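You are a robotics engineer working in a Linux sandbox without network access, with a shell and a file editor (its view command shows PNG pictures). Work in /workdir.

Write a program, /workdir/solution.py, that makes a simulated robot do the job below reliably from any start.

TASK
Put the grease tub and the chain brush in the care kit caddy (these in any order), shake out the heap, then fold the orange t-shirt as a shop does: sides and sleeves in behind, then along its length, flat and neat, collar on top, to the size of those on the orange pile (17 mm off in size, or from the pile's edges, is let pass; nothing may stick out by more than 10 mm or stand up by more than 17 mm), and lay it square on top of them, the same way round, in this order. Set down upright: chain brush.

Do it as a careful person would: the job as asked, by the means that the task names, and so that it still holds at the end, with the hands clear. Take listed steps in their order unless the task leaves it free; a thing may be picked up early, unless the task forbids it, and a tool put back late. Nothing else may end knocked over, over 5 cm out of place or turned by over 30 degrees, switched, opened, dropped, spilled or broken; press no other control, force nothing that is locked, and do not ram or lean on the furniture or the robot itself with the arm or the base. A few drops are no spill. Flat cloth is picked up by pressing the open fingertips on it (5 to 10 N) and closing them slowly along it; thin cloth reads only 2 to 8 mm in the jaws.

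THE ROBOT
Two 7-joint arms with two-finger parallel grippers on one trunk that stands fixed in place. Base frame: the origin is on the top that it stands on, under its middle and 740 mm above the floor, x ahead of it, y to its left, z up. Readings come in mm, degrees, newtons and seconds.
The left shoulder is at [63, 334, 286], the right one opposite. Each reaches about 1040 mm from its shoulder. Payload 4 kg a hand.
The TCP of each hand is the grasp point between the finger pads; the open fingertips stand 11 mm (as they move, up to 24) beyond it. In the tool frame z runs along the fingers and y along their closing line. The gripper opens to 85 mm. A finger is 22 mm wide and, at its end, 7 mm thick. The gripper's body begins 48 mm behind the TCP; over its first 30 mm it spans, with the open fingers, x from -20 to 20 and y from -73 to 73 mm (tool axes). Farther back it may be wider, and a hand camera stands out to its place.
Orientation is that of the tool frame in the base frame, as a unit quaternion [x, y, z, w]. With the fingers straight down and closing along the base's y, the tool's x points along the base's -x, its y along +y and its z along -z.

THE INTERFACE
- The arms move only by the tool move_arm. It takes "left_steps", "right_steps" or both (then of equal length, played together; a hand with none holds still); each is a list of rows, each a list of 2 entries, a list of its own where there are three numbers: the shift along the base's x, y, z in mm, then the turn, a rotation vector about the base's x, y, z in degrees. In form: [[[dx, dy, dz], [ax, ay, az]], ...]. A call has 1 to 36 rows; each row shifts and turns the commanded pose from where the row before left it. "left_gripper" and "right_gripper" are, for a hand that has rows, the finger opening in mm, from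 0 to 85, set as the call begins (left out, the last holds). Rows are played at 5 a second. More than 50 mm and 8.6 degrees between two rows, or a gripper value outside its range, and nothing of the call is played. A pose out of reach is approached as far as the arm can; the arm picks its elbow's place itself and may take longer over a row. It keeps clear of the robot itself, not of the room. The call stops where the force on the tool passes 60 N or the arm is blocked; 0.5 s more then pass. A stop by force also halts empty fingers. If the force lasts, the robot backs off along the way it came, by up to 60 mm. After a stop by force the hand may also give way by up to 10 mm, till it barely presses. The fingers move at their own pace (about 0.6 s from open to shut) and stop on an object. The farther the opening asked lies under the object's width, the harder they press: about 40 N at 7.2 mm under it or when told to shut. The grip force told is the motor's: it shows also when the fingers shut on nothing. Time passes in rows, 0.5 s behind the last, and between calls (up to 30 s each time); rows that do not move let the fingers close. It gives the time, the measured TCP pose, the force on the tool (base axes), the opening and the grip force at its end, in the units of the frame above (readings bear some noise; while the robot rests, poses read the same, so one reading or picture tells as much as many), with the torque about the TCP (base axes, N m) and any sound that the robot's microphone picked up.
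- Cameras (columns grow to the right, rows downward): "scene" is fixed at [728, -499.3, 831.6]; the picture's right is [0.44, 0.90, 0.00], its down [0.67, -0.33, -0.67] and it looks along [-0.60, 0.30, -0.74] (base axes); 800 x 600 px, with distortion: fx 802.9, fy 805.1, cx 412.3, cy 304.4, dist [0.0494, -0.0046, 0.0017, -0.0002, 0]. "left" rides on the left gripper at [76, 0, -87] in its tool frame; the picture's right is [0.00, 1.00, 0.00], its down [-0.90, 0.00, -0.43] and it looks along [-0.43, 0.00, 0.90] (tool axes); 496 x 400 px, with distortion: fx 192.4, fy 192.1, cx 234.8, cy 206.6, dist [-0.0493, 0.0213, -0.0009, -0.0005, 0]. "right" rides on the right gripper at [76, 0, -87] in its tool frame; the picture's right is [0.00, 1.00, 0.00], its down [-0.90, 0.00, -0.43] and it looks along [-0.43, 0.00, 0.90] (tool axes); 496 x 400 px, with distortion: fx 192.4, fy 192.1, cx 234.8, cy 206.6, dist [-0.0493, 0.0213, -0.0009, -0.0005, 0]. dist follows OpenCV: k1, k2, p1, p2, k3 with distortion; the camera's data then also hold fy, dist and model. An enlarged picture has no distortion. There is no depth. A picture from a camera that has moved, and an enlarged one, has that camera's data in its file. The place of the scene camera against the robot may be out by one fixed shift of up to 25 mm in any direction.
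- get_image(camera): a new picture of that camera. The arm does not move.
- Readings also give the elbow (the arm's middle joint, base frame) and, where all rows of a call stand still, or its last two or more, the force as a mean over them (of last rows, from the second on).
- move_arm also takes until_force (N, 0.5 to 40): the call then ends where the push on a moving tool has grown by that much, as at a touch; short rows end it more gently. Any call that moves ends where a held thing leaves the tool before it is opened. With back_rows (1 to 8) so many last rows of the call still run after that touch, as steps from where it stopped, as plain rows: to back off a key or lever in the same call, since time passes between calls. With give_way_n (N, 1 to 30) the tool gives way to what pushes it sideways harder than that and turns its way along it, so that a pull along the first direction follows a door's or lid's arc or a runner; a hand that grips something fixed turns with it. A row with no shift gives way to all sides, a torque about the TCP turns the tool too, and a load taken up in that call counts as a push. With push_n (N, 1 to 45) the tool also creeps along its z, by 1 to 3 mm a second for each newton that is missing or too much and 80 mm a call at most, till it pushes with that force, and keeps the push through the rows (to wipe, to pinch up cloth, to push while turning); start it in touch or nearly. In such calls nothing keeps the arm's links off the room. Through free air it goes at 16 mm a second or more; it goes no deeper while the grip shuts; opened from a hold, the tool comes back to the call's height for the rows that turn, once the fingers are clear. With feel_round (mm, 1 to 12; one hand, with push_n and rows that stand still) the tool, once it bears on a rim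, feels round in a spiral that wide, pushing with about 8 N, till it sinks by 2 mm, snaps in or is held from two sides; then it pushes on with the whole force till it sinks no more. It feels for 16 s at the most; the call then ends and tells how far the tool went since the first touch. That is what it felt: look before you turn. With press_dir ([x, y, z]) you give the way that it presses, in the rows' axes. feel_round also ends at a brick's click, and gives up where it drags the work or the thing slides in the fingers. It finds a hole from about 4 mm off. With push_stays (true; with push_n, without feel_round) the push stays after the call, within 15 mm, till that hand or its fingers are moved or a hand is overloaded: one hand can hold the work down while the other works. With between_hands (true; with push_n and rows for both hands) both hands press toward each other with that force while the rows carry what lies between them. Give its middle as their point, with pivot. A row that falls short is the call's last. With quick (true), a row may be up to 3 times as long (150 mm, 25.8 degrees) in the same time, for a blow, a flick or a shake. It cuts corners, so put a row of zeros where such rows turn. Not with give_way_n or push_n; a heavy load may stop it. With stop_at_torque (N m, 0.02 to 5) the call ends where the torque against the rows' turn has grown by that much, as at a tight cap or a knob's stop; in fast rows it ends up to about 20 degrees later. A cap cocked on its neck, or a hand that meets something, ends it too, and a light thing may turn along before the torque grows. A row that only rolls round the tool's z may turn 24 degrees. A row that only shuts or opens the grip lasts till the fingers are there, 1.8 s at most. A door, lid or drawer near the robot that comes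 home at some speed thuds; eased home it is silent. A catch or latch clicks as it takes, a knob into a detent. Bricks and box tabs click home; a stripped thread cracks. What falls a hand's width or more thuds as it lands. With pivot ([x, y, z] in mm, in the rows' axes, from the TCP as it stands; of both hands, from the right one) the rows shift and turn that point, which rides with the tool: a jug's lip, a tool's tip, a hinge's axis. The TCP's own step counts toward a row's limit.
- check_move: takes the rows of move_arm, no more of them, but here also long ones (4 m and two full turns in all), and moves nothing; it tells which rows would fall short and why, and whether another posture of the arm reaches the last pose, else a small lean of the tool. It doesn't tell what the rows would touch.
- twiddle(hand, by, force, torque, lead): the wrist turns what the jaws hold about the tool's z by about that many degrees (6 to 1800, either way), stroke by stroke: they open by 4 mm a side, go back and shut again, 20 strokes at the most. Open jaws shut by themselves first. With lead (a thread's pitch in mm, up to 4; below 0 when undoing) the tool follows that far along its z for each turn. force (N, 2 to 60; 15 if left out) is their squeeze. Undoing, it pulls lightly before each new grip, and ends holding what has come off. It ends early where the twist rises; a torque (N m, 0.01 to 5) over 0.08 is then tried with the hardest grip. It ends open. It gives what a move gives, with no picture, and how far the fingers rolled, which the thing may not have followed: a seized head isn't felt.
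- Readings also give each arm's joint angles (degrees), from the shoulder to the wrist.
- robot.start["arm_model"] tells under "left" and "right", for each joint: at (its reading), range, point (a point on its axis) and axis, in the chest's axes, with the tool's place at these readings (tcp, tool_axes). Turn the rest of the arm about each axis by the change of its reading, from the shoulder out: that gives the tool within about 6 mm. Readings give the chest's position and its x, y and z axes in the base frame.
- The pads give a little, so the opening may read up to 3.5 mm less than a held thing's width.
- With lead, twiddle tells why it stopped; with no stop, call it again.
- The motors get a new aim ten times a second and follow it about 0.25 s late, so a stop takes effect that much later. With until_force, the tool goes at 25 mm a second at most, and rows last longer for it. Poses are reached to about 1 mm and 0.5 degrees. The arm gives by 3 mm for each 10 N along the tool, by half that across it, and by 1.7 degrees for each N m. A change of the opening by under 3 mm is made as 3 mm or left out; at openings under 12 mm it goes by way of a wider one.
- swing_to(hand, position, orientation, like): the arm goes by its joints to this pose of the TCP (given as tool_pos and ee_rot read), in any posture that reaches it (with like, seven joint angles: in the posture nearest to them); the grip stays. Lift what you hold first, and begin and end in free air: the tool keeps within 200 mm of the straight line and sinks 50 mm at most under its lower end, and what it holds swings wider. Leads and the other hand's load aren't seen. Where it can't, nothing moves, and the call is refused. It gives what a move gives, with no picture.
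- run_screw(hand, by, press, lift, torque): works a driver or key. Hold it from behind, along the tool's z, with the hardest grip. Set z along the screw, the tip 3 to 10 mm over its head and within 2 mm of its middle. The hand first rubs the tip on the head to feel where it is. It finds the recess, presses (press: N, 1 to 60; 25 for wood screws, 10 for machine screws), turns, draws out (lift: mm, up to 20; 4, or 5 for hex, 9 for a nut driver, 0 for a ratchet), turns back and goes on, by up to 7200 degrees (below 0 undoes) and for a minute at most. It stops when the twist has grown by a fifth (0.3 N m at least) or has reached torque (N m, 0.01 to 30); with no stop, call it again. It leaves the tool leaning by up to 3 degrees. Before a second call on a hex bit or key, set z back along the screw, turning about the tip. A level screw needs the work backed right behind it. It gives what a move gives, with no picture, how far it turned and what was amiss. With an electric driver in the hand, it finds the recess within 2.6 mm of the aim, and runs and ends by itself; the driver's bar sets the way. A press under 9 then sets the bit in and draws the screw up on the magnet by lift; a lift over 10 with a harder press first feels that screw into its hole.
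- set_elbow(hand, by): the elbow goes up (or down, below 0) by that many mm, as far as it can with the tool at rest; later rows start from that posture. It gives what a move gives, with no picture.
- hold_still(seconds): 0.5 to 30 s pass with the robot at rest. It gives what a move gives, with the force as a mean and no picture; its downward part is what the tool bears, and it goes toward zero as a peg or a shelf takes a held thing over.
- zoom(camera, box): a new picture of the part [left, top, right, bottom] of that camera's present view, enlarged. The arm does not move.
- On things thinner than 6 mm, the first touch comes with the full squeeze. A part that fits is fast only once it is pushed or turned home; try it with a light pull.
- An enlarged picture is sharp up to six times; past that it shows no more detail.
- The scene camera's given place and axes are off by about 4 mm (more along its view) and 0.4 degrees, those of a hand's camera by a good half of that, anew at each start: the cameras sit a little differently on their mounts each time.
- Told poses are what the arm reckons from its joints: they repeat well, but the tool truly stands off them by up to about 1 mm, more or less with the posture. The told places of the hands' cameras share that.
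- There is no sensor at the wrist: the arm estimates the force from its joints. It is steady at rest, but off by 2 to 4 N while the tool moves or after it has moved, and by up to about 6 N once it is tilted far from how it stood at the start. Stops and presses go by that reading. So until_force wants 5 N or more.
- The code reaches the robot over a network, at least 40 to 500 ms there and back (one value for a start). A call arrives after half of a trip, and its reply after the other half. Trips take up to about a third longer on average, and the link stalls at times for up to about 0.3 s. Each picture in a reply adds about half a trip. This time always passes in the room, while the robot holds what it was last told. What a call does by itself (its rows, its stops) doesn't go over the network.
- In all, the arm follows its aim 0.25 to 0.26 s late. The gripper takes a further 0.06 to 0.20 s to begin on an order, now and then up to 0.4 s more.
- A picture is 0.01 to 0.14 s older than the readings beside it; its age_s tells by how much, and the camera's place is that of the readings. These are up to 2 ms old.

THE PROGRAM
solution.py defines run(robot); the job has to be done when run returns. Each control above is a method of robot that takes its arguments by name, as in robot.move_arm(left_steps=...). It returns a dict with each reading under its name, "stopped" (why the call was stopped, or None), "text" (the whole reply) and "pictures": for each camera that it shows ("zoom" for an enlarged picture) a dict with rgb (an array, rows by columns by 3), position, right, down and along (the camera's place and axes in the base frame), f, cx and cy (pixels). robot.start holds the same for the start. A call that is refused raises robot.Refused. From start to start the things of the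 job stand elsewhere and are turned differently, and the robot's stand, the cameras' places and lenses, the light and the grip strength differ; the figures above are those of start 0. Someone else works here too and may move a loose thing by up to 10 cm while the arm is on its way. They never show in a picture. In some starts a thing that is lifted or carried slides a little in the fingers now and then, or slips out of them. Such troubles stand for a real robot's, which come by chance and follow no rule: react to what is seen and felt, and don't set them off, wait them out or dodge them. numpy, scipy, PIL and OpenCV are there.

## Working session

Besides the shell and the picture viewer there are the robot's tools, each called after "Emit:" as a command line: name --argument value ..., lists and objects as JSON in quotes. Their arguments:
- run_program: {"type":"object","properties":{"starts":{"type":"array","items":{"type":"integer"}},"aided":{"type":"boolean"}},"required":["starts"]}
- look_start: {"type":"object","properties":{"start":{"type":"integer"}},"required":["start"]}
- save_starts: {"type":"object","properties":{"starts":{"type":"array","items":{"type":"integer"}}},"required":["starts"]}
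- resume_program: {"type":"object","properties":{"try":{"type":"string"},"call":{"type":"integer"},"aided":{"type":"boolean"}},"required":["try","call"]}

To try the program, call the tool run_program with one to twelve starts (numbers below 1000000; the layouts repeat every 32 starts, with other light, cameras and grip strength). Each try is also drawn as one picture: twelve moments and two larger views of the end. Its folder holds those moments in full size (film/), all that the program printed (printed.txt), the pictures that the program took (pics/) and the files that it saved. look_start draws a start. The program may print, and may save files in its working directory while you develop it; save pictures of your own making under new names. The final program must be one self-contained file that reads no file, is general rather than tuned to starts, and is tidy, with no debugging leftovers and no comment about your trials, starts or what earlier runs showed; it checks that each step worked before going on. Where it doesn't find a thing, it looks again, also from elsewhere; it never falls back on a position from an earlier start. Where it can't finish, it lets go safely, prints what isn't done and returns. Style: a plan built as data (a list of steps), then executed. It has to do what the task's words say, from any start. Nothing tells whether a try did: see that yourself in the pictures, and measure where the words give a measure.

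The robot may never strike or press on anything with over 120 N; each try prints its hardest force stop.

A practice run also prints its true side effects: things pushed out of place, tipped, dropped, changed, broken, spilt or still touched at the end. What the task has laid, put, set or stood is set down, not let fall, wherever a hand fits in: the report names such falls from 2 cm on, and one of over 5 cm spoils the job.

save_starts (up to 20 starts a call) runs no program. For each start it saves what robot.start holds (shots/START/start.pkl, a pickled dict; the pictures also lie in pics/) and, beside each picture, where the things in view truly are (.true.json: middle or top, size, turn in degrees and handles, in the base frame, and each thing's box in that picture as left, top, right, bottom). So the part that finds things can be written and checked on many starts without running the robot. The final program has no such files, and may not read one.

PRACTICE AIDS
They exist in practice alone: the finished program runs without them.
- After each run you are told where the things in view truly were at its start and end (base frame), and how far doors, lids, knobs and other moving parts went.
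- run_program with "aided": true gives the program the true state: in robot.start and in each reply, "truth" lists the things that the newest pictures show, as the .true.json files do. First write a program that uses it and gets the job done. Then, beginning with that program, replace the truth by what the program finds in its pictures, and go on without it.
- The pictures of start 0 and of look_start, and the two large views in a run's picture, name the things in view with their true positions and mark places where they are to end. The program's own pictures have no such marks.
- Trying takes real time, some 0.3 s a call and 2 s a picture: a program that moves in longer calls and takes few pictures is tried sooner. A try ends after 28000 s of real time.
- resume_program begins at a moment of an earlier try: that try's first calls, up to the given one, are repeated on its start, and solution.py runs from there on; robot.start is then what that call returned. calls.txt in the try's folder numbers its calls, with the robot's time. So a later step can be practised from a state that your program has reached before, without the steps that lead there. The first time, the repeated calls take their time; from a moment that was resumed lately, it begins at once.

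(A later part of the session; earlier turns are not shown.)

Emit:
run_program --starts '[100,101,102,103,104,105,106,107,108,109,110,111]' --aided false

```text
start 100: the program ran to its end; ended at 523 s after 303 calls; force stops 0; side effects: none; picture: runs/064_start100/film.png
truly, at the start (base frame, mm): grease tub middle [284.0, -301.0, 19.0], turned -38.0 degrees; care kit caddy top [304.0, -471.0, 4.0], turned -45.0 degrees; chain brush middle [210.0, -347.0, 18.0], turned -47.0 degrees; orange t-shirt middle [338.0, 0.0, 22.0], its own corners (two of the hem, then the upper outer ends) [[293.0, 32.0, 3.0], [346.0, 0.0, 2.0], [302.0, -59.0, 1.0], [416.0, 97.0, 2.0]], the middle of its top edge [392.0, -21.0, 2.0], 22% lying open; wash bottle middle [364.0, -206.0, 49.0], turned -45.0 degrees; yellow polishing cloth middle [517.0, -225.0, 16.0], its own corners [[541.0, -240.0, 1.0], [476.0, -301.0, 1.0], [583.0, -285.0, 48.0], [618.0, -147.0, 1.0]], 27% lying open; care kit caddy middle [335.0, -440.0, 11.0], turned -45.0 degrees; oil bottle middle [320.0, -250.0, 44.0], turned -45.0 degrees
truly, at the end (base frame, mm): grease tub middle [356.0, -466.0, 23.0], turned -38.0 degrees; care kit caddy top [304.0, -471.0, 4.0], turned -45.0 degrees; chain brush middle [273.0, -467.0, 22.0], turned -49.0 degrees; orange t-shirt middle [-242.0, 118.0, 74.0], its own corners (two of the hem, then the upper outer ends) [[-208.0, 187.0, 69.0], [-169.0, 175.0, 72.0], [-257.0, 169.0, 75.0], [-220.0, 89.0, 82.0]], the middle of its top edge [-156.0, 196.0, 65.0], 27% lying open; folded orange t-shirt middle [-233.0, 120.0, 52.0], turned -43.0 degrees; folded orange t-shirt middle [-225.0, 130.0, 31.0], turned -42.0 degrees; folded orange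 t-shirt middle [-232.0, 127.0, 10.0], turned -45.0 degrees; wash bottle middle [364.0, -206.0, 49.0], turned -45.0 degrees; oil bottle middle [320.0, -250.0, 44.0], turned -45.0 degrees
Done: the tub and the brush are in the caddy, and the folded shirt lies on the pile.

start 101: the program ran to its end; ended at 535 s after 275 calls; force stops 0; side effects: none; picture: runs/064_start101/film.png
truly, at the start (base frame, mm): grease tub middle [275.0, -295.0, 19.0], turned -45.0 degrees; care kit caddy top [304.0, -471.0, 4.0], turned -45.0 degrees; chain brush middle [236.0, -365.0, 18.0], turned -43.0 degrees; orange t-shirt middle [350.0, 29.0, 22.0], its own corners (two of the hem, then the upper outer ends) [[310.0, 68.0, 3.0], [357.0, 27.0, 2.0], [304.0, -24.0, 1.0], [442.0, 111.0, 1.0]], the middle of its top edge [400.0, -1.0, 2.0], 22% lying open; care kit caddy middle [335.0, -440.0, 11.0], turned -45.0 degrees; oil bottle middle [320.0, -250.0, 44.0], turned -45.0 degrees; wash bottle middle [364.0, -206.0, 49.0], turned -45.0 degrees; bottle cap middle [178.0, -392.0, 10.0], turned -45.0 degrees; yellow polishing cloth middle [517.0, -225.0, 16.0], its own corners [[541.0, -240.0, 1.0], [476.0, -301.0, 1.0], [583.0, -285.0, 48.0], [618.0, -147.0, 1.0]], 27% lying open; bottle cap middle [144.0, -426.0, 10.0], turned -45.0 degrees
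truly, at the end (base frame, mm): grease tub middle [356.0, -462.0, 23.0], turned -45.0 degrees; care kit caddy top [304.0, -471.0, 4.0], turned -45.0 degrees; chain brush middle [269.0, -468.0, 22.0], turned -44.0 degrees; orange t-shirt middle [-219.0, 65.0, 49.0], its own corners (two of the hem, then the upper outer ends) [[-175.0, 208.0, 80.0], [-130.0, 135.0, 58.0], [-208.0, 50.0, 78.0], [-336.0, -16.0, 1.0]], the middle of its top edge [-139.0, 49.0, 39.0], 31% lying open; folded orange t-shirt middle [-208.0, 115.0, 10.0], turned -41.0 degrees; folded orange t-shirt middle [-232.0, 170.0, 24.0], turned -69.0 degrees; folded orange t-shirt middle [-261.0, 229.0, 44.0], turned -98.0 degrees; wash bottle middle [364.0, -206.0, 49.0], turned -45.0 degrees; oil bottle middle [320.0, -250.0, 44.0], turned -45.0 degrees
Could not put the chain brush in the caddy: the chain brush is not in the jaws.
Could not pat the shirt flat: the shirt is not seen on the pile.
Could not pat the shirt flat: the shirt is not seen on the pile.
Could not pat the shirt flat: the shirt is not seen on the pile.
Not done: pat the shirt flat; smooth the collar; draw the shirt square; pat down what still stands up; get the shirt square and flat on the pile.

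start 102: the program ran to its end; ended at 914 s after 585 calls; force stops 0; side effects: none; picture: runs/064_start102/film.png
truly, at the start (base frame, mm): grease tub middle [278.0, -289.0, 19.0], turned -22.0 degrees; care kit caddy top [304.0, -471.0, 4.0], turned -45.0 degrees; chain brush middle [235.0, -355.0, 18.0], turned -61.0 degrees; orange t-shirt middle [308.0, -2.0, 22.0], its own corners (two of the hem, then the upper outer ends) [[259.0, 24.0, 3.0], [315.0, -2.0, 2.0], [279.0, -66.0, 1.0], [373.0, 103.0, 2.0]], the middle of its top edge [364.0, -17.0, 2.0], 22% lying open; care kit caddy middle [334.0, -441.0, 11.0], turned -45.0 degrees; wash bottle middle [364.0, -206.0, 49.0], turned -45.0 degrees; yellow polishing cloth middle [517.0, -226.0, 16.0], its own corners [[541.0, -240.0, 1.0], [475.0, -301.0, 1.0], [583.0, -285.0, 48.0], [618.0, -148.0, 1.0]], 27% lying open; oil bottle middle [320.0, -250.0, 44.0], turned -45.0 degrees; bottle cap middle [177.0, -392.0, 10.0], turned -45.0 degrees
truly, at the end (base frame, mm): grease tub middle [353.0, -463.0, 23.0], turned -22.0 degrees; care kit caddy top [304.0, -471.0, 4.0], turned -45.0 degrees; chain brush middle [270.0, -468.0, 22.0], turned -61.0 degrees; orange t-shirt middle [-199.0, 215.0, 75.0], its own corners (two of the hem, then the upper outer ends) [[-185.0, 290.0, 64.0], [-275.0, 230.0, 30.0], [-200.0, 270.0, 76.0], [-126.0, 228.0, 71.0]], the middle of its top edge [-129.0, 310.0, 64.0], 26% lying open; folded orange t-shirt middle [-163.0, 219.0, 52.0], turned -34.0 degrees; folded orange t-shirt middle [-158.0, 231.0, 31.0], turned -33.0 degrees; folded orange t-shirt middle [-166.0, 229.0, 10.0], turned -36.0 degrees; wash bottle middle [364.0, -206.0,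 49.0], turned -45.0 degrees; oil bottle middle [320.0, -250.0, 44.0], turned -45.0 degrees
Could not put the grease tub in the caddy: the grease tub is not in the jaws.
Could not get the shirt square and flat on the pile: it is off by 9 mm in size and by 18 mm at an edge.
Could not get the shirt square and flat on the pile: it is off by 5 mm in size and by 19 mm at an edge.
Could not get the shirt square and flat on the pile: it is off by 6 mm in size and by 17 mm at an edge.
Not done: get the shirt square and flat on the pile.

start 103: the program ran to its end; ended at 554 s after 289 calls; force stops 0; side effects: none; picture: runs/064_start103/film.png
truly, at the start (base frame, mm): grease tub middle [277.0, -294.0, 19.0], turned -50.0 degrees; care kit caddy top [304.0, -471.0, 4.0], turned -45.0 degrees; chain brush middle [234.0, -350.0, 18.0], turned -46.0 degrees; orange t-shirt middle [399.0, -14.0, 22.0], its own corners (two of the hem, then the upper outer ends) [[343.0, -15.0, 3.0], [405.0, -11.0, 2.0], [403.0, -84.0, 1.0], [407.0, 109.0, 2.0]], the middle of its top edge [455.0, -1.0, 2.0], 22% lying open; care kit caddy middle [334.0, -441.0, 11.0], turned -45.0 degrees; wash bottle middle [364.0, -206.0, 49.0], turned -45.0 degrees; yellow polishing cloth middle [517.0, -226.0, 16.0], its own corners [[541.0, -240.0, 1.0], [475.0, -301.0, 1.0], [583.0, -285.0, 48.0], [618.0, -148.0, 1.0]], 27% lying open; oil bottle middle [320.0, -250.0, 44.0], turned -45.0 degrees; bottle cap middle [177.0, -392.0, 10.0], turned -45.0 degrees; bottle cap middle [144.0, -426.0, 10.0], turned -45.0 degrees
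truly, at the end (base frame, mm): grease tub middle [352.0, -461.0, 23.0], turned -51.0 degrees; care kit caddy top [304.0, -471.0, 4.0], turned -45.0 degrees; chain brush middle [266.0, -467.0, 22.0], turned -47.0 degrees; orange t-shirt middle [-240.0, 135.0, 73.0], its own corners (two of the hem, then the upper outer ends) [[-195.0, 192.0, 70.0], [-151.0, 162.0, 73.0], [-249.0, 158.0, 70.0], [-206.0, 101.0, 76.0]], the middle of its top edge [-128.0, 183.0, 64.0], 29% lying open; folded orange t-shirt middle [-223.0, 144.0, 52.0], turned -59.0 degrees; folded orange t-shirt middle [-210.0, 143.0, 31.0], turned -58.0 degrees; folded orange t-shirt middle [-219.0, 145.0, 10.0], turned -60.0 degrees; wash bottle middle [364.0, -206.0, 49.0], turned -45.0 degrees; oil bottle middle [320.0, -250.0, 44.0], turned -45.0 degrees
Done: the tub and the brush are in the caddy, and the folded shirt lies on the pile.

start 104: the program ran to its end; ended at 448 s after 266 calls; force stops 0; side effects: none; picture: runs/064_start104/film.png
truly, at the start (base frame, mm): grease tub middle [302.0, -320.0, 19.0], turned -44.0 degrees; care kit caddy top [339.0, -507.0, 4.0], turned -45.0 degrees; chain brush middle [260.0, -393.0, 18.0], turned -39.0 degrees; orange t-shirt middle [348.0, -29.0, 22.0], its own corners (two of the hem, then the upper outer ends) [[299.0, -3.0, 3.0], [355.0, -29.0, 2.0], [319.0, -93.0, 1.0], [412.0, 76.0, 2.0]], the middle of its top edge [404.0, -44.0, 2.0], 22% lying open; care kit caddy middle [370.0, -476.0, 11.0], turned -45.0 degrees; wash bottle middle [400.0, -241.0, 49.0], turned -45.0 degrees; bottle cap middle [213.0, -428.0, 10.0], turned -45.0 degrees; bottle cap middle [179.0, -462.0, 10.0], turned -45.0 degrees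; oil bottle middle [356.0, -285.0, 44.0], turned -45.0 degrees; yellow polishing cloth middle [553.0, -261.0, 16.0], its own corners [[576.0, -275.0, 1.0], [511.0, -337.0, 1.0], [618.0, -320.0, 48.0], [653.0, -183.0, 1.0]], 27% lying open
truly, at the end (base frame, mm): grease tub middle [385.0, -497.0, 23.0], turned -45.0 degrees; care kit caddy top [339.0, -507.0, 4.0], turned -45.0 degrees; chain brush middle [302.0, -504.0, 22.0], turned -39.0 degrees; orange t-shirt middle [-205.0, 121.0, 74.0], its own corners (two of the hem, then the upper outer ends) [[-151.0, 169.0, 71.0], [-126.0, 119.0, 67.0], [-208.0, 166.0, 77.0], [-179.0, 88.0, 75.0]], the middle of its top edge [-83.0, 151.0, 64.0], 28% lying open; folded orange t-shirt middle [-188.0, 122.0, 52.0], turned -70.0 degrees; folded orange t-shirt middle [-181.0, 125.0, 31.0], turned -69.0 degrees; folded orange t-shirt middle [-190.0, 128.0, 10.0], turned -71.0 degrees; wash bottle middle [400.0, -241.0, 49.0], turned -45.0 degrees; oil bottle middle [356.0, -285.0, 44.0], turned -45.0 degrees
Done: the tub and the brush are in the caddy, and the folded shirt lies on the pile.

start 105: the program ran to its end; ended at 594 s after 349 calls; force stops 0; side effects: none; picture: runs/064_start105/film.png
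truly, at the start (base frame, mm): grease tub middle [285.0, -294.0, 19.0], turned -27.0 degrees; care kit caddy top [304.0, -471.0, 4.0], turned -45.0 degrees; chain brush middle [216.0, -347.0, 18.0], turned -57.0 degrees; orange t-shirt middle [384.0, -10.0, 22.0], its own corners (two of the hem, then the upper outer ends) [[329.0, -1.0, 3.0], [391.0, -8.0, 2.0], [376.0, -80.0, 1.0], [412.0, 110.0, 2.0]], the middle of its top edge [442.0, -7.0, 2.0], 22% lying open; care kit caddy middle [335.0, -440.0, 11.0], turned -45.0 degrees; wash bottle middle [364.0, -206.0, 49.0], turned -45.0 degrees; yellow polishing cloth middle [517.0, -225.0, 16.0], its own corners [[541.0, -240.0, 1.0], [476.0, -301.0, 1.0], [583.0, -285.0, 48.0], [618.0, -147.0, 1.0]], 27% lying open; oil bottle middle [320.0, -250.0, 44.0], turned -45.0 degrees; bottle cap middle [178.0, -392.0, 10.0], turned -45.0 degrees; bottle cap middle [144.0, -426.0, 10.0], turned -45.0 degrees
truly, at the end (base frame, mm): grease tub middle [356.0, -466.0, 23.0], turned -27.0 degrees; care kit caddy top [304.0, -471.0, 4.0], turned -45.0 degrees; chain brush middle [301.0, -506.0, 22.0], turned -135.0 degrees; orange t-shirt middle [-237.0, 224.0, 75.0], its own corners (two of the hem, then the upper outer ends) [[-188.0, 291.0, 66.0], [-142.0, 235.0, 74.0], [-235.0, 278.0, 80.0], [-188.0, 217.0, 77.0]], the middle of its top edge [-131.0, 275.0, 64.0], 27% lying open; folded orange t-shirt middle [-220.0, 227.0, 52.0], turned -61.0 degrees; folded orange t-shirt middle [-208.0, 227.0, 31.0], turned -60.0 degrees; folded orange t-shirt middle [-217.0, 230.0, 10.0], turned -62.0 degrees; wash bottle middle [364.0, -206.0, 49.0], turned -45.0 degrees; oil bottle middle [320.0, -250.0, 44.0], turned -45.0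 degrees
Could not put the chain brush in the caddy: the chain brush is not in the jaws.
Could not put the chain brush in the caddy: the load has slipped from the fingers.
Done: the tub and the brush are in the caddy, and the folded shirt lies on the pile.

start 106: the program ran to its end; ended at 442 s after 261 calls; force stops 0; side effects: none; picture: runs/064_start106/film.png
truly, at the start (base frame, mm): grease tub middle [361.0, -369.0, 19.0], turned -28.0 degrees; care kit caddy top [375.0, -542.0, 4.0], turned -45.0 degrees; chain brush middle [288.0, -403.0, 18.0], turned -48.0 degrees; orange t-shirt middle [384.0, -83.0, 22.0], its own corners (two of the hem, then the upper outer ends) [[332.0, -63.0, 3.0], [391.0, -82.0, 2.0], [362.0, -150.0, 1.0], [436.0, 28.0, 2.0]], the middle of its top edge [441.0, -92.0, 2.0], 22% lying open; care kit caddy middle [405.0, -511.0, 11.0], turned -45.0 degrees; bottle cap middle [248.0, -463.0, 10.0], turned -45.0 degrees; bottle cap middle [214.0, -497.0, 10.0], turned -45.0 degrees; oil bottle middle [391.0, -320.0, 44.0], turned -45.0 degrees; wash bottle middle [435.0, -276.0, 49.0], turned -45.0 degrees; yellow polishing cloth middle [588.0, -296.0, 16.0], its own corners [[612.0, -311.0, 1.0], [546.0, -372.0, 1.0], [654.0, -355.0, 48.0], [689.0, -218.0, 1.0]], 27% lying open
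truly, at the end (base frame, mm): grease tub middle [423.0, -532.0, 23.0], turned -28.0 degrees; care kit caddy top [375.0, -542.0, 4.0], turned -45.0 degrees; chain brush middle [337.0, -539.0, 22.0], turned -46.0 degrees; orange t-shirt middle [-134.0, 139.0, 75.0], its own corners (two of the hem, then the upper outer ends) [[-106.0, 188.0, 70.0], [-59.0, 165.0, 72.0], [-143.0, 160.0, 70.0], [-90.0, 167.0, 83.0]], the middle of its top edge [-37.0, 209.0, 64.0], 29% lying open; folded orange t-shirt middle [-124.0, 146.0, 52.0], turned -51.0 degrees; folded orange t-shirt middle [-113.0, 148.0, 31.0], turned -50.0 degrees; folded orange t-shirt middle [-120.0, 147.0, 10.0], turned -53.0 degrees; wash bottle middle [435.0, -276.0, 49.0], turned -45.0 degrees; oil bottle middle [391.0, -320.0, 44.0], turned -45.0 degrees
Could not put the grease tub in the caddy: the fingers met something on their way to the grease tub.
Done: the tub and the brush are in the caddy, and the folded shirt lies on the pile.

start 107: the program ran to its end; ended at 572 s after 317 calls; force stops 0; side effects: none; picture: runs/064_start107/film.png
truly, at the start (base frame, mm): grease tub middle [276.0, -302.0, 19.0], turned -38.0 degrees; care kit caddy top [304.0, -471.0, 4.0], turned -45.0 degrees; chain brush middle [229.0, -352.0, 18.0], turned -41.0 degrees; orange t-shirt middle [322.0, 13.0, 22.0], its own corners (two of the hem, then the upper outer ends) [[267.0, 25.0, 3.0], [329.0, 16.0, 2.0], [311.0, -56.0, 1.0], [356.0, 132.0, 2.0]], the middle of its top edge [380.0, 14.0, 2.0], 22% lying open; care kit caddy middle [335.0, -440.0, 11.0], turned -45.0 degrees; wash bottle middle [364.0, -206.0, 49.0], turned -45.0 degrees; oil bottle middle [320.0, -250.0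, 44.0], turned -45.0 degrees; yellow polishing cloth middle [517.0, -225.0, 16.0], its own corners [[541.0, -240.0, 1.0], [476.0, -301.0, 1.0], [583.0, -285.0, 48.0], [618.0, -147.0, 1.0]], 27% lying open; bottle cap middle [178.0, -392.0, 10.0], turned -45.0 degrees; bottle cap middle [144.0, -426.0, 10.0], turned -45.0 degrees
truly, at the end (base frame, mm): grease tub middle [353.0, -462.0, 23.0], turned -38.0 degrees; care kit caddy top [304.0, -471.0, 4.0], turned -45.0 degrees; chain brush middle [267.0, -471.0, 22.0], turned -41.0 degrees; orange t-shirt middle [-187.0, 202.0, 75.0], its own corners (two of the hem, then the upper outer ends) [[-139.0, 249.0, 70.0], [-103.0, 212.0, 75.0], [-180.0, 246.0, 73.0], [-132.0, 200.0, 84.0]], the middle of its top edge [-80.0, 251.0, 65.0], 26% lying open; folded orange t-shirt middle [-173.0, 210.0, 52.0], turned -59.0 degrees; folded orange t-shirt middle [-160.0, 209.0, 31.0], turned -58.0 degrees; folded orange t-shirt middle [-170.0, 211.0, 10.0], turned -61.0 degrees; wash bottle middle [364.0, -206.0, 49.0], turned -45.0 degrees; oil bottle middle [320.0, -250.0, 44.0], turned -45.0 degrees
Done: the tub and the brush are in the caddy, and the folded shirt lies on the pile.

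start 108: the program ran to its end; ended at 574 s after 310 calls; force stops 0; side effects: none; picture: runs/064_start108/film.png
truly, at the start (base frame, mm): grease tub middle [276.0, -290.0, 19.0], turned 44.0 degrees; care kit caddy top [304.0, -471.0, 4.0], turned -45.0 degrees; chain brush middle [211.0, -325.0, 18.0], turned -40.0 degrees; orange t-shirt middle [382.0, -18.0, 22.0], its own corners (two of the hem, then the upper outer ends) [[327.0, -9.0, 3.0], [388.0, -15.0, 2.0], [374.0, -88.0, 1.0], [410.0, 102.0, 2.0]], the middle of its top edge [439.0, -15.0, 2.0], 22% lying open; care kit caddy middle [334.0, -441.0, 11.0], turned -45.0 degrees; wash bottle middle [364.0, -206.0, 49.0], turned -45.0 degrees; yellow polishing cloth middle [517.0, -226.0, 16.0], its own corners [[541.0, -240.0, 1.0], [475.0, -301.0, 1.0], [583.0, -285.0, 48.0], [618.0, -148.0, 1.0]], 27% lying open; oil bottle middle [320.0, -250.0, 44.0], turned -45.0 degrees; bottle cap middle [177.0, -392.0, 10.0], turned -45.0 degrees; bottle cap middle [144.0, -426.0, 10.0], turned -45.0 degrees
truly, at the end (base frame, mm): grease tub middle [352.0, -463.0, 23.0], turned 43.0 degrees; care kit caddy top [304.0, -471.0, 4.0], turned -45.0 degrees; chain brush middle [271.0, -468.0, 22.0], turned -33.0 degrees; orange t-shirt middle [-201.0, 164.0, 75.0], its own corners (two of the hem, then the upper outer ends) [[-164.0, 219.0, 71.0], [-126.0, 184.0, 72.0], [-201.0, 191.0, 67.0], [-150.0, 165.0, 77.0]], the middle of its top edge [-91.0, 224.0, 64.0], 28% lying open; folded orange t-shirt middle [-180.0, 174.0, 52.0], turned -59.0 degrees; folded orange t-shirt middle [-167.0, 173.0, 31.0], turned -58.0 degrees; folded orange t-shirt middle [-177.0, 175.0, 10.0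], turned -60.0 degrees; wash bottle middle [364.0, -206.0, 49.0], turned -45.0 degrees; oil bottle middle [320.0, -250.0, 44.0], turned -45.0 degrees
Could not put the chain brush in the caddy: the chain brush is not in the jaws.
Done: the tub and the brush are in the caddy, and the folded shirt lies on the pile.

start 109: the program ran to its end; ended at 527 s after 275 calls; force stops 0; side effects: none; picture: runs/064_start109/film.png
truly, at the start (base frame, mm): grease tub middle [274.0, -301.0, 19.0], turned -55.0 degrees; care kit caddy top [304.0, -471.0, 4.0], turned -45.0 degrees; chain brush middle [239.0, -363.0, 18.0], turned -43.0 degrees; orange t-shirt middle [337.0, 16.0, 22.0], its own corners (two of the hem, then the upper outer ends) [[290.0, 47.0, 3.0], [344.0, 16.0, 2.0], [301.0, -44.0, 1.0], [411.0, 115.0, 2.0]], the middle of its top edge [391.0, -4.0, 2.0], 22% lying open; care kit caddy middle [334.0, -441.0, 11.0], turned -45.0 degrees; wash bottle middle [364.0, -206.0, 49.0], turned -45.0 degrees; yellow polishing cloth middle [517.0, -226.0, 16.0], its own corners [[541.0, -240.0, 1.0], [475.0, -301.0, 1.0], [583.0, -285.0, 48.0], [618.0, -148.0, 1.0]], 27% lying open; oil bottle middle [320.0, -250.0, 44.0], turned -45.0 degrees; bottle cap middle [177.0, -392.0, 10.0], turned -45.0 degrees
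truly, at the end (base frame, mm): grease tub middle [335.0, -463.0, 24.0], turned 7.0 degrees; care kit caddy top [304.0, -471.0, 4.0], turned -45.0 degrees; chain brush middle [269.0, -471.0, 22.0], turned -43.0 degrees; orange t-shirt middle [-240.0, 158.0, 73.0], its own corners (two of the hem, then the upper outer ends) [[-193.0, 215.0, 72.0], [-163.0, 184.0, 69.0], [-245.0, 196.0, 72.0], [-189.0, 175.0, 81.0]], the middle of its top edge [-133.0, 218.0, 64.0], 28% lying open; folded orange t-shirt middle [-221.0, 167.0, 52.0], turned -60.0 degrees; folded orange t-shirt middle [-209.0, 167.0, 31.0], turned -59.0 degrees; folded orange t-shirt middle [-219.0, 169.0, 10.0], turned -62.0 degrees; wash bottle middle [364.0, -206.0, 49.0], turned -45.0 degrees; oil bottle middle [320.0, -250.0, 44.0], turned -45.0 degrees
Done: the tub and the brush are in the caddy, and the folded shirt lies on the pile.

start 110: the program ran to its end; ended at 508 s after 259 calls; force stops 0; side effects: none; picture: runs/064_start110/film.png
truly, at the start (base frame, mm): grease tub middle [279.0, -288.0, 19.0], turned -41.0 degrees; care kit caddy top [304.0, -471.0, 4.0], turned -45.0 degrees; chain brush middle [218.0, -325.0, 18.0], turned -41.0 degrees; orange t-shirt middle [394.0, -35.0, 22.0], its own corners (two of the hem, then the upper outer ends) [[345.0, -7.0, 3.0], [401.0, -35.0, 2.0], [362.0, -98.0, 1.0], [462.0, 68.0, 2.0]], the middle of its top edge [449.0, -52.0, 2.0], 22% lying open; wash bottle middle [364.0, -206.0, 49.0], turned -45.0 degrees; yellow polishing cloth middle [517.0, -225.0, 16.0], its own corners [[541.0, -240.0, 1.0], [476.0, -301.0, 1.0], [583.0, -285.0, 48.0], [618.0, -147.0, 1.0]], 27% lying open; oil bottle middle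 [320.0, -250.0, 44.0], turned -45.0 degrees; care kit caddy middle [335.0, -440.0, 11.0], turned -45.0 degrees; bottle cap middle [178.0, -392.0, 10.0], turned -45.0 degrees; bottle cap middle [144.0, -426.0, 10.0], turned -45.0 degrees
truly, at the end (base frame, mm): grease tub middle [351.0, -460.0, 23.0], turned -41.0 degrees; care kit caddy top [304.0, -471.0, 4.0], turned -45.0 degrees; chain brush middle [270.0, -464.0, 22.0], turned -44.0 degrees; orange t-shirt middle [-210.0, 106.0, 74.0], its own corners (two of the hem, then the upper outer ends) [[-183.0, 168.0, 72.0], [-137.0, 146.0, 71.0], [-234.0, 133.0, 73.0], [-169.0, 127.0, 84.0]], the middle of its top edge [-115.0, 174.0, 64.0], 28% lying open; folded orange t-shirt middle [-201.0, 112.0, 52.0], turned -45.0 degrees; folded orange t-shirt middle [-191.0, 120.0, 31.0], turned -44.0 degrees; folded orange t-shirt middle [-200.0, 116.0, 10.0], turned -47.0 degrees; wash bottle middle [364.0, -206.0, 49.0], turned -45.0 degrees; oil bottle middle [320.0, -250.0, 44.0], turned -45.0 degrees
Done: the tub and the brush are in the caddy, and the folded shirt lies on the pile.

start 111: the program ran to its end; ended at 524 s after 307 calls; force stops 0; side effects: none; picture: runs/064_start111/film.png
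truly, at the start (base frame, mm): grease tub middle [285.0, -312.0, 19.0], turned -43.0 degrees; care kit caddy top [304.0, -471.0, 4.0], turned -45.0 degrees; chain brush middle [217.0, -343.0, 18.0], turned -52.0 degrees; orange t-shirt middle [369.0, 2.0, 22.0], its own corners (two of the hem, then the upper outer ends) [[317.0, 21.0, 3.0], [376.0, 3.0, 2.0], [348.0, -65.0, 1.0], [419.0, 114.0, 1.0]], the middle of its top edge [426.0, -6.0, 2.0], 22% lying open; care kit caddy middle [335.0, -440.0, 11.0], turned -45.0 degrees; wash bottle middle [364.0, -206.0, 49.0], turned -45.0 degrees; oil bottle middle [320.0, -250.0, 44.0], turned -45.0 degrees; yellow polishing cloth middle [517.0, -225.0, 16.0], its own corners [[541.0, -240.0, 1.0], [476.0, -301.0, 1.0], [583.0, -285.0, 48.0], [618.0, -147.0, 1.0]], 27% lying open; bottle cap middle [178.0, -392.0, 10.0], turned -45.0 degrees; bottle cap middle [144.0, -426.0, 10.0], turned -45.0 degrees
truly, at the end (base frame, mm): grease tub middle [353.0, -465.0, 23.0], turned -44.0 degrees; care kit caddy top [304.0, -471.0, 4.0], turned -45.0 degrees; chain brush middle [269.0, -471.0, 22.0], turned -52.0 degrees; orange t-shirt middle [-242.0, 189.0, 74.0], its own corners (two of the hem, then the upper outer ends) [[-198.0, 250.0, 77.0], [-165.0, 231.0, 70.0], [-265.0, 240.0, 73.0], [-200.0, 224.0, 80.0]], the middle of its top edge [-161.0, 261.0, 73.0], 27% lying open; folded orange t-shirt middle [-235.0, 191.0, 52.0], turned -46.0 degrees; folded orange t-shirt middle [-225.0, 198.0, 31.0], turned -45.0 degrees; folded orange t-shirt middle [-233.0, 195.0, 10.0], turned -47.0 degrees; wash bottle middle [364.0, -206.0, 49.0], turned -45.0 degrees; oil bottle middle [320.0, -250.0, 44.0], turned -45.0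 degrees
Done: the tub and the brush are in the caddy, and the folded shirt lies on the pile.
```

View /workdir/runs/064_start101/film.png

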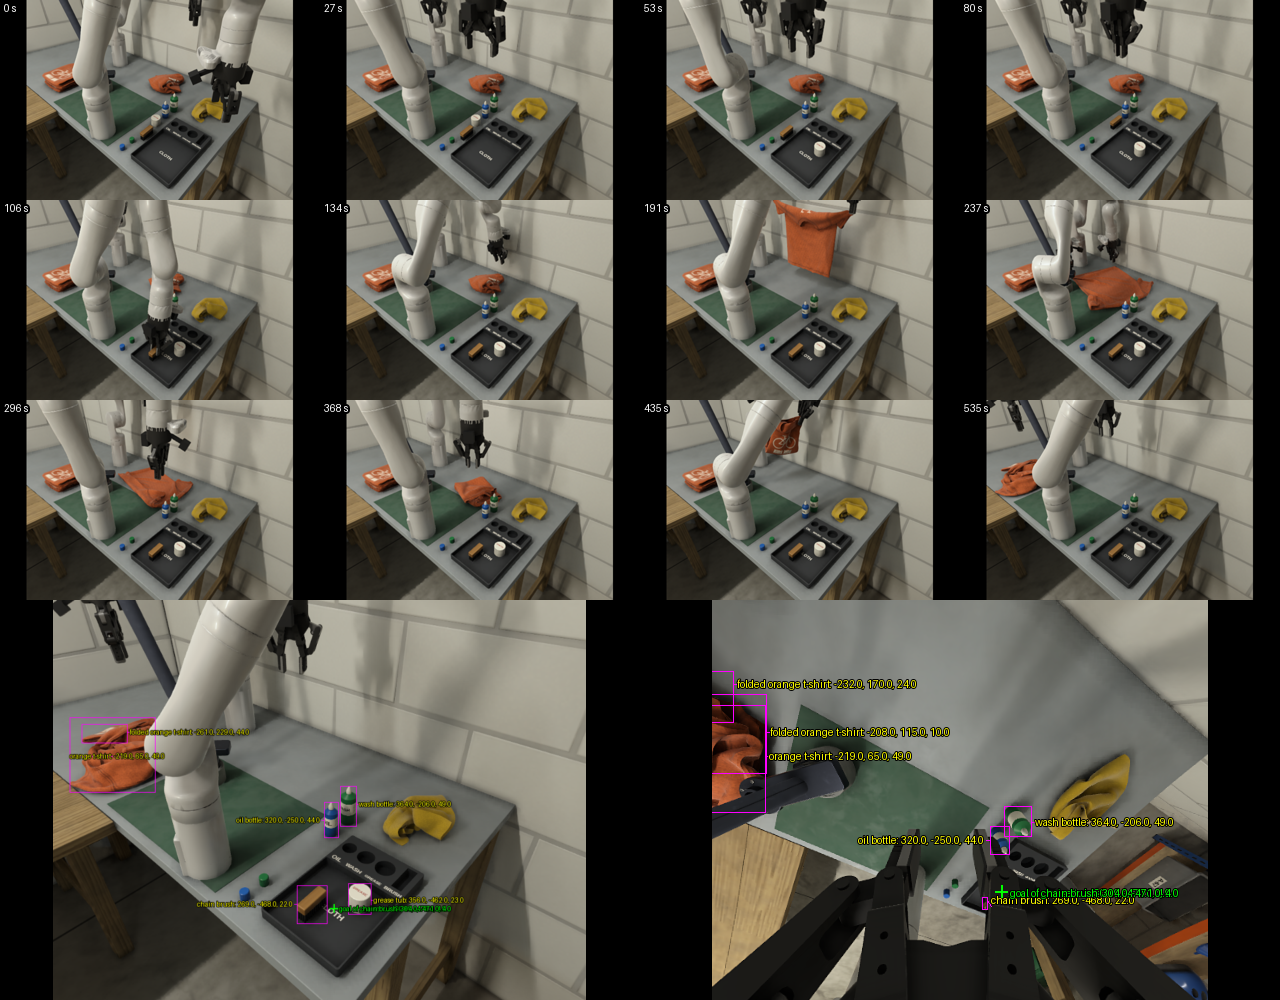

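```bash
cd /workdir; ls runs/064_start101 runs/064_start101/film; ls runs/064_start101/pics | grep png | tr '\n' ' '; head -c 1500 runs/064_start101/calls.txt; echo; tail -5 runs/064_start101/calls.txt | cut -c1-300; cat runs/064_start101/pics/$(ls runs/064_start101/pics | grep json | tail -1)
```

```text
runs/064_start101:
calls.txt
film
film.png
pics
printed.txt
solution.py

runs/064_start101/film:
00_0s.png
01_27s.png
02_53s.png
03_80s.png
04_106s.png
05_134s.png
06_191s.png
07_237s.png
08_296s.png
09_368s.png
10_435s.png
11_535s.png
000_left.png 000_right.png 000_scene.png 002_left.png 004_left.png 005_zoom.png 009_left.png 010_zoom.png 015_right.png 016_zoom.png 021_right.png 032_right.png 033_zoom.png 035_right.png 036_zoom.png 039_right.png 040_zoom.png 046_right.png 053_right.png 054_zoom.png 056_right.png 057_zoom.png 060_right.png 061_zoom.png 066_right.png 076_right.png 078_zoom.png 080_right.png 081_zoom.png 084_right.png 085_zoom.png 089_right.png 091_right.png 092_zoom.png 110_left.png 111_zoom.png 126_left.png 127_zoom.png 146_left.png 147_zoom.png 157_left.png 158_zoom.png 165_left.png 166_right.png 171_left.png 172_zoom.png 179_left.png 180_right.png 186_left.png 187_zoom.png 197_left.png 198_right.png 209_left.png 212_left.png 213_zoom.png 217_left.png 218_zoom.png 247_scene.png 292_left.png 293_zoom.png 296_left.png 297_zoom.png 299_left.png 300_zoom.png 302_left.png 303_zoom.png 305_left.png 306_zoom.png 308_left.png 309_zoom.png 311_left.png 312_zoom.png 314_left.png 315_zoom.png 317_left.png 318_zoom.png 1 2.0 s move_arm
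2 2.3 s get_image
3 4.2 s move_arm
4 4.5 s get_image
5 5.1 s zoom
6 11.0 s move_arm
7 11.4 s get_image
8 11.9 s zoom
9 19.6 s move_arm
10 27.2 s move_arm
11 27.6 s get_image
12 28.1 s zoom
13 32.9 s move_arm
14 34.2 s move_arm
15 35.4 s move_arm
16 35.8 s get_image
17 40.3 s move_arm
18 42.1 s move_arm
19 44.8 s move_arm
20 47.3 s move_arm
21 48.7 s move_arm
22 50.2 s move_arm
23 52.5 s move_arm
24 52.9 s get_image
25 53.4 s zoom
26 56.0 s move_arm
27 56.3 s get_image
28 56.9 s zoom
29 58.9 s move_arm
30 59.2 s get_image
31 59.8 s zoom
32 62.9 s move_arm
33 64.4 s move_arm
34 66.8 s swing_to
35 68.8 s move_arm
36 69.2 s get_image
37 73.6 s move_arm
38 75.5 s move_arm
39 77.3 s move_arm
40 79.9 s move_arm
41 80.2 s get_image
42 80.8 s zoom
43 83.8 s move_arm
44 84.2 s get_image
45 84.7 s zoom
46 86.6 s move_arm
47 86.9 s get_image
48 87.5 s zoom
49 90.4 s move_arm
50 91.8 s move_arm
51 93.1 s move_arm
52 93.4 s get_image
53 98.6 s move_arm
54 100.8 s move_arm
55 103.2 s move_arm
56 105.8 s move_arm
57 107.4 s move_arm
58 108.9 s move_arm
59 111.3 s move_arm
60 111.7 s get_image
61 112.2 s zoom
62 114.8 s move_arm
63 115.1 s get_image
64 115.7 s zoom
65 117.7 s move_arm
66 118.0 s get_image
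67 118.6 s zoom
68 121.9 s move_arm
69 126.3 s swing_to
70 126.6 s get_image
71 129.7 s move_arm
72 130.0 s get_image
73 130.6 s zoom
74 133.7 s move_arm
75 135.6 s move_arm
76 137.7 s move_arm
77 138.9 s move_arm
78 140.4 s move_arm
79 142.7 s move_arm
80 145.0 s move_arm
8
271 530.9 s get_image
272 531.4 s zoom
273 533.4 s move_arm
274 533.8 s get_image
275 534.3 s zoom
{"position": [-233.1, 42.4, 402.4], "right": [-0.2547, 0.9598, -0.1183], "down": [0.8267, 0.2796, 0.4883], "along": [0.5017, 0.0267, -0.8646], "f": 309.8, "cx": 150.0, "cy": 341.7, "age_s": 0.017}
```

```bash
cd /workdir; sed -n 178,250p runs/064_start101/calls.txt | tr '\n' ';'; python3 - <<'EOF'
import cv2,numpy as np
d='runs/064_start101/pics/'
ims=[cv2.imread(d+n+'.png') for n in ('209_left','213_zoom','218_zoom','247_scene','292_left','296_left')]
ims=[cv2.resize(i,(int(i.shape[1]*400/i.shape[0]),400)) for i in ims]
W=max(sum(i.shape[1] for i in r) for r in (ims[:3],ims[3:]))
rows=[np.hstack(r) for r in (ims[:3],ims[3:])]
rows=[np.pad(r,((0,0),(0,W-r.shape[1]),(0,0))) for r in rows]
cv2.imwrite('v/a.png',np.vstack(rows))
EOF
```

```text
178 376.6 s swing_to;179 380.9 s move_arm;180 381.3 s get_image;181 381.8 s zoom;182 383.9 s move_arm;183 390.4 s move_arm;184 392.9 s move_arm;185 394.4 s set_elbow;186 395.8 s move_arm;187 397.7 s move_arm;188 399.6 s move_arm;189 401.4 s move_arm;190 403.0 s move_arm;191 404.7 s move_arm;192 406.3 s move_arm;193 407.8 s move_arm;194 409.4 s move_arm;195 412.4 s move_arm;196 414.2 s move_arm;197 416.0 s move_arm;198 417.2 s move_arm;199 419.1 s move_arm;200 420.6 s move_arm;201 422.2 s move_arm;202 423.8 s move_arm;203 425.3 s move_arm;204 426.9 s move_arm;205 430.0 s move_arm;206 434.3 s move_arm;207 434.7 s get_image;208 439.2 s move_arm;209 440.3 s set_elbow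;210 442.1 s set_elbow;211 443.4 s move_arm;212 444.5 s set_elbow;213 445.8 s move_arm;214 447.0 s set_elbow;215 448.2 s move_arm;216 449.4 s set_elbow;217 450.6 s move_arm;218 451.9 s set_elbow;219 453.2 s move_arm;220 454.4 s move_arm;221 456.6 s set_elbow;222 458.1 s set_elbow;223 460.1 s move_arm;224 461.2 s set_elbow;225 462.5 s move_arm;226 463.7 s set_elbow;227 465.0 s move_arm;228 466.5 s set_elbow;229 467.8 s move_arm;230 469.0 s set_elbow;231 470.4 s set_elbow;232 472.5 s move_arm;233 474.8 s set_elbow;234 476.4 s move_arm;235 480.0 s set_elbow;236 484.8 s move_arm;237 486.5 s move_arm;238 489.6 s move_arm;239 491.6 s move_arm;240 493.3 s set_elbow;241 494.7 s move_arm;242 496.2 s set_elbow;243 497.7 s move_arm;244 500.6 s move_arm;245 502.1 s set_elbow;246 503.8 s move_arm;247 505.2 s set_elbow;248 506.9 s move_arm;249 509.4 s move_arm;250 509.7 s get_image;
```

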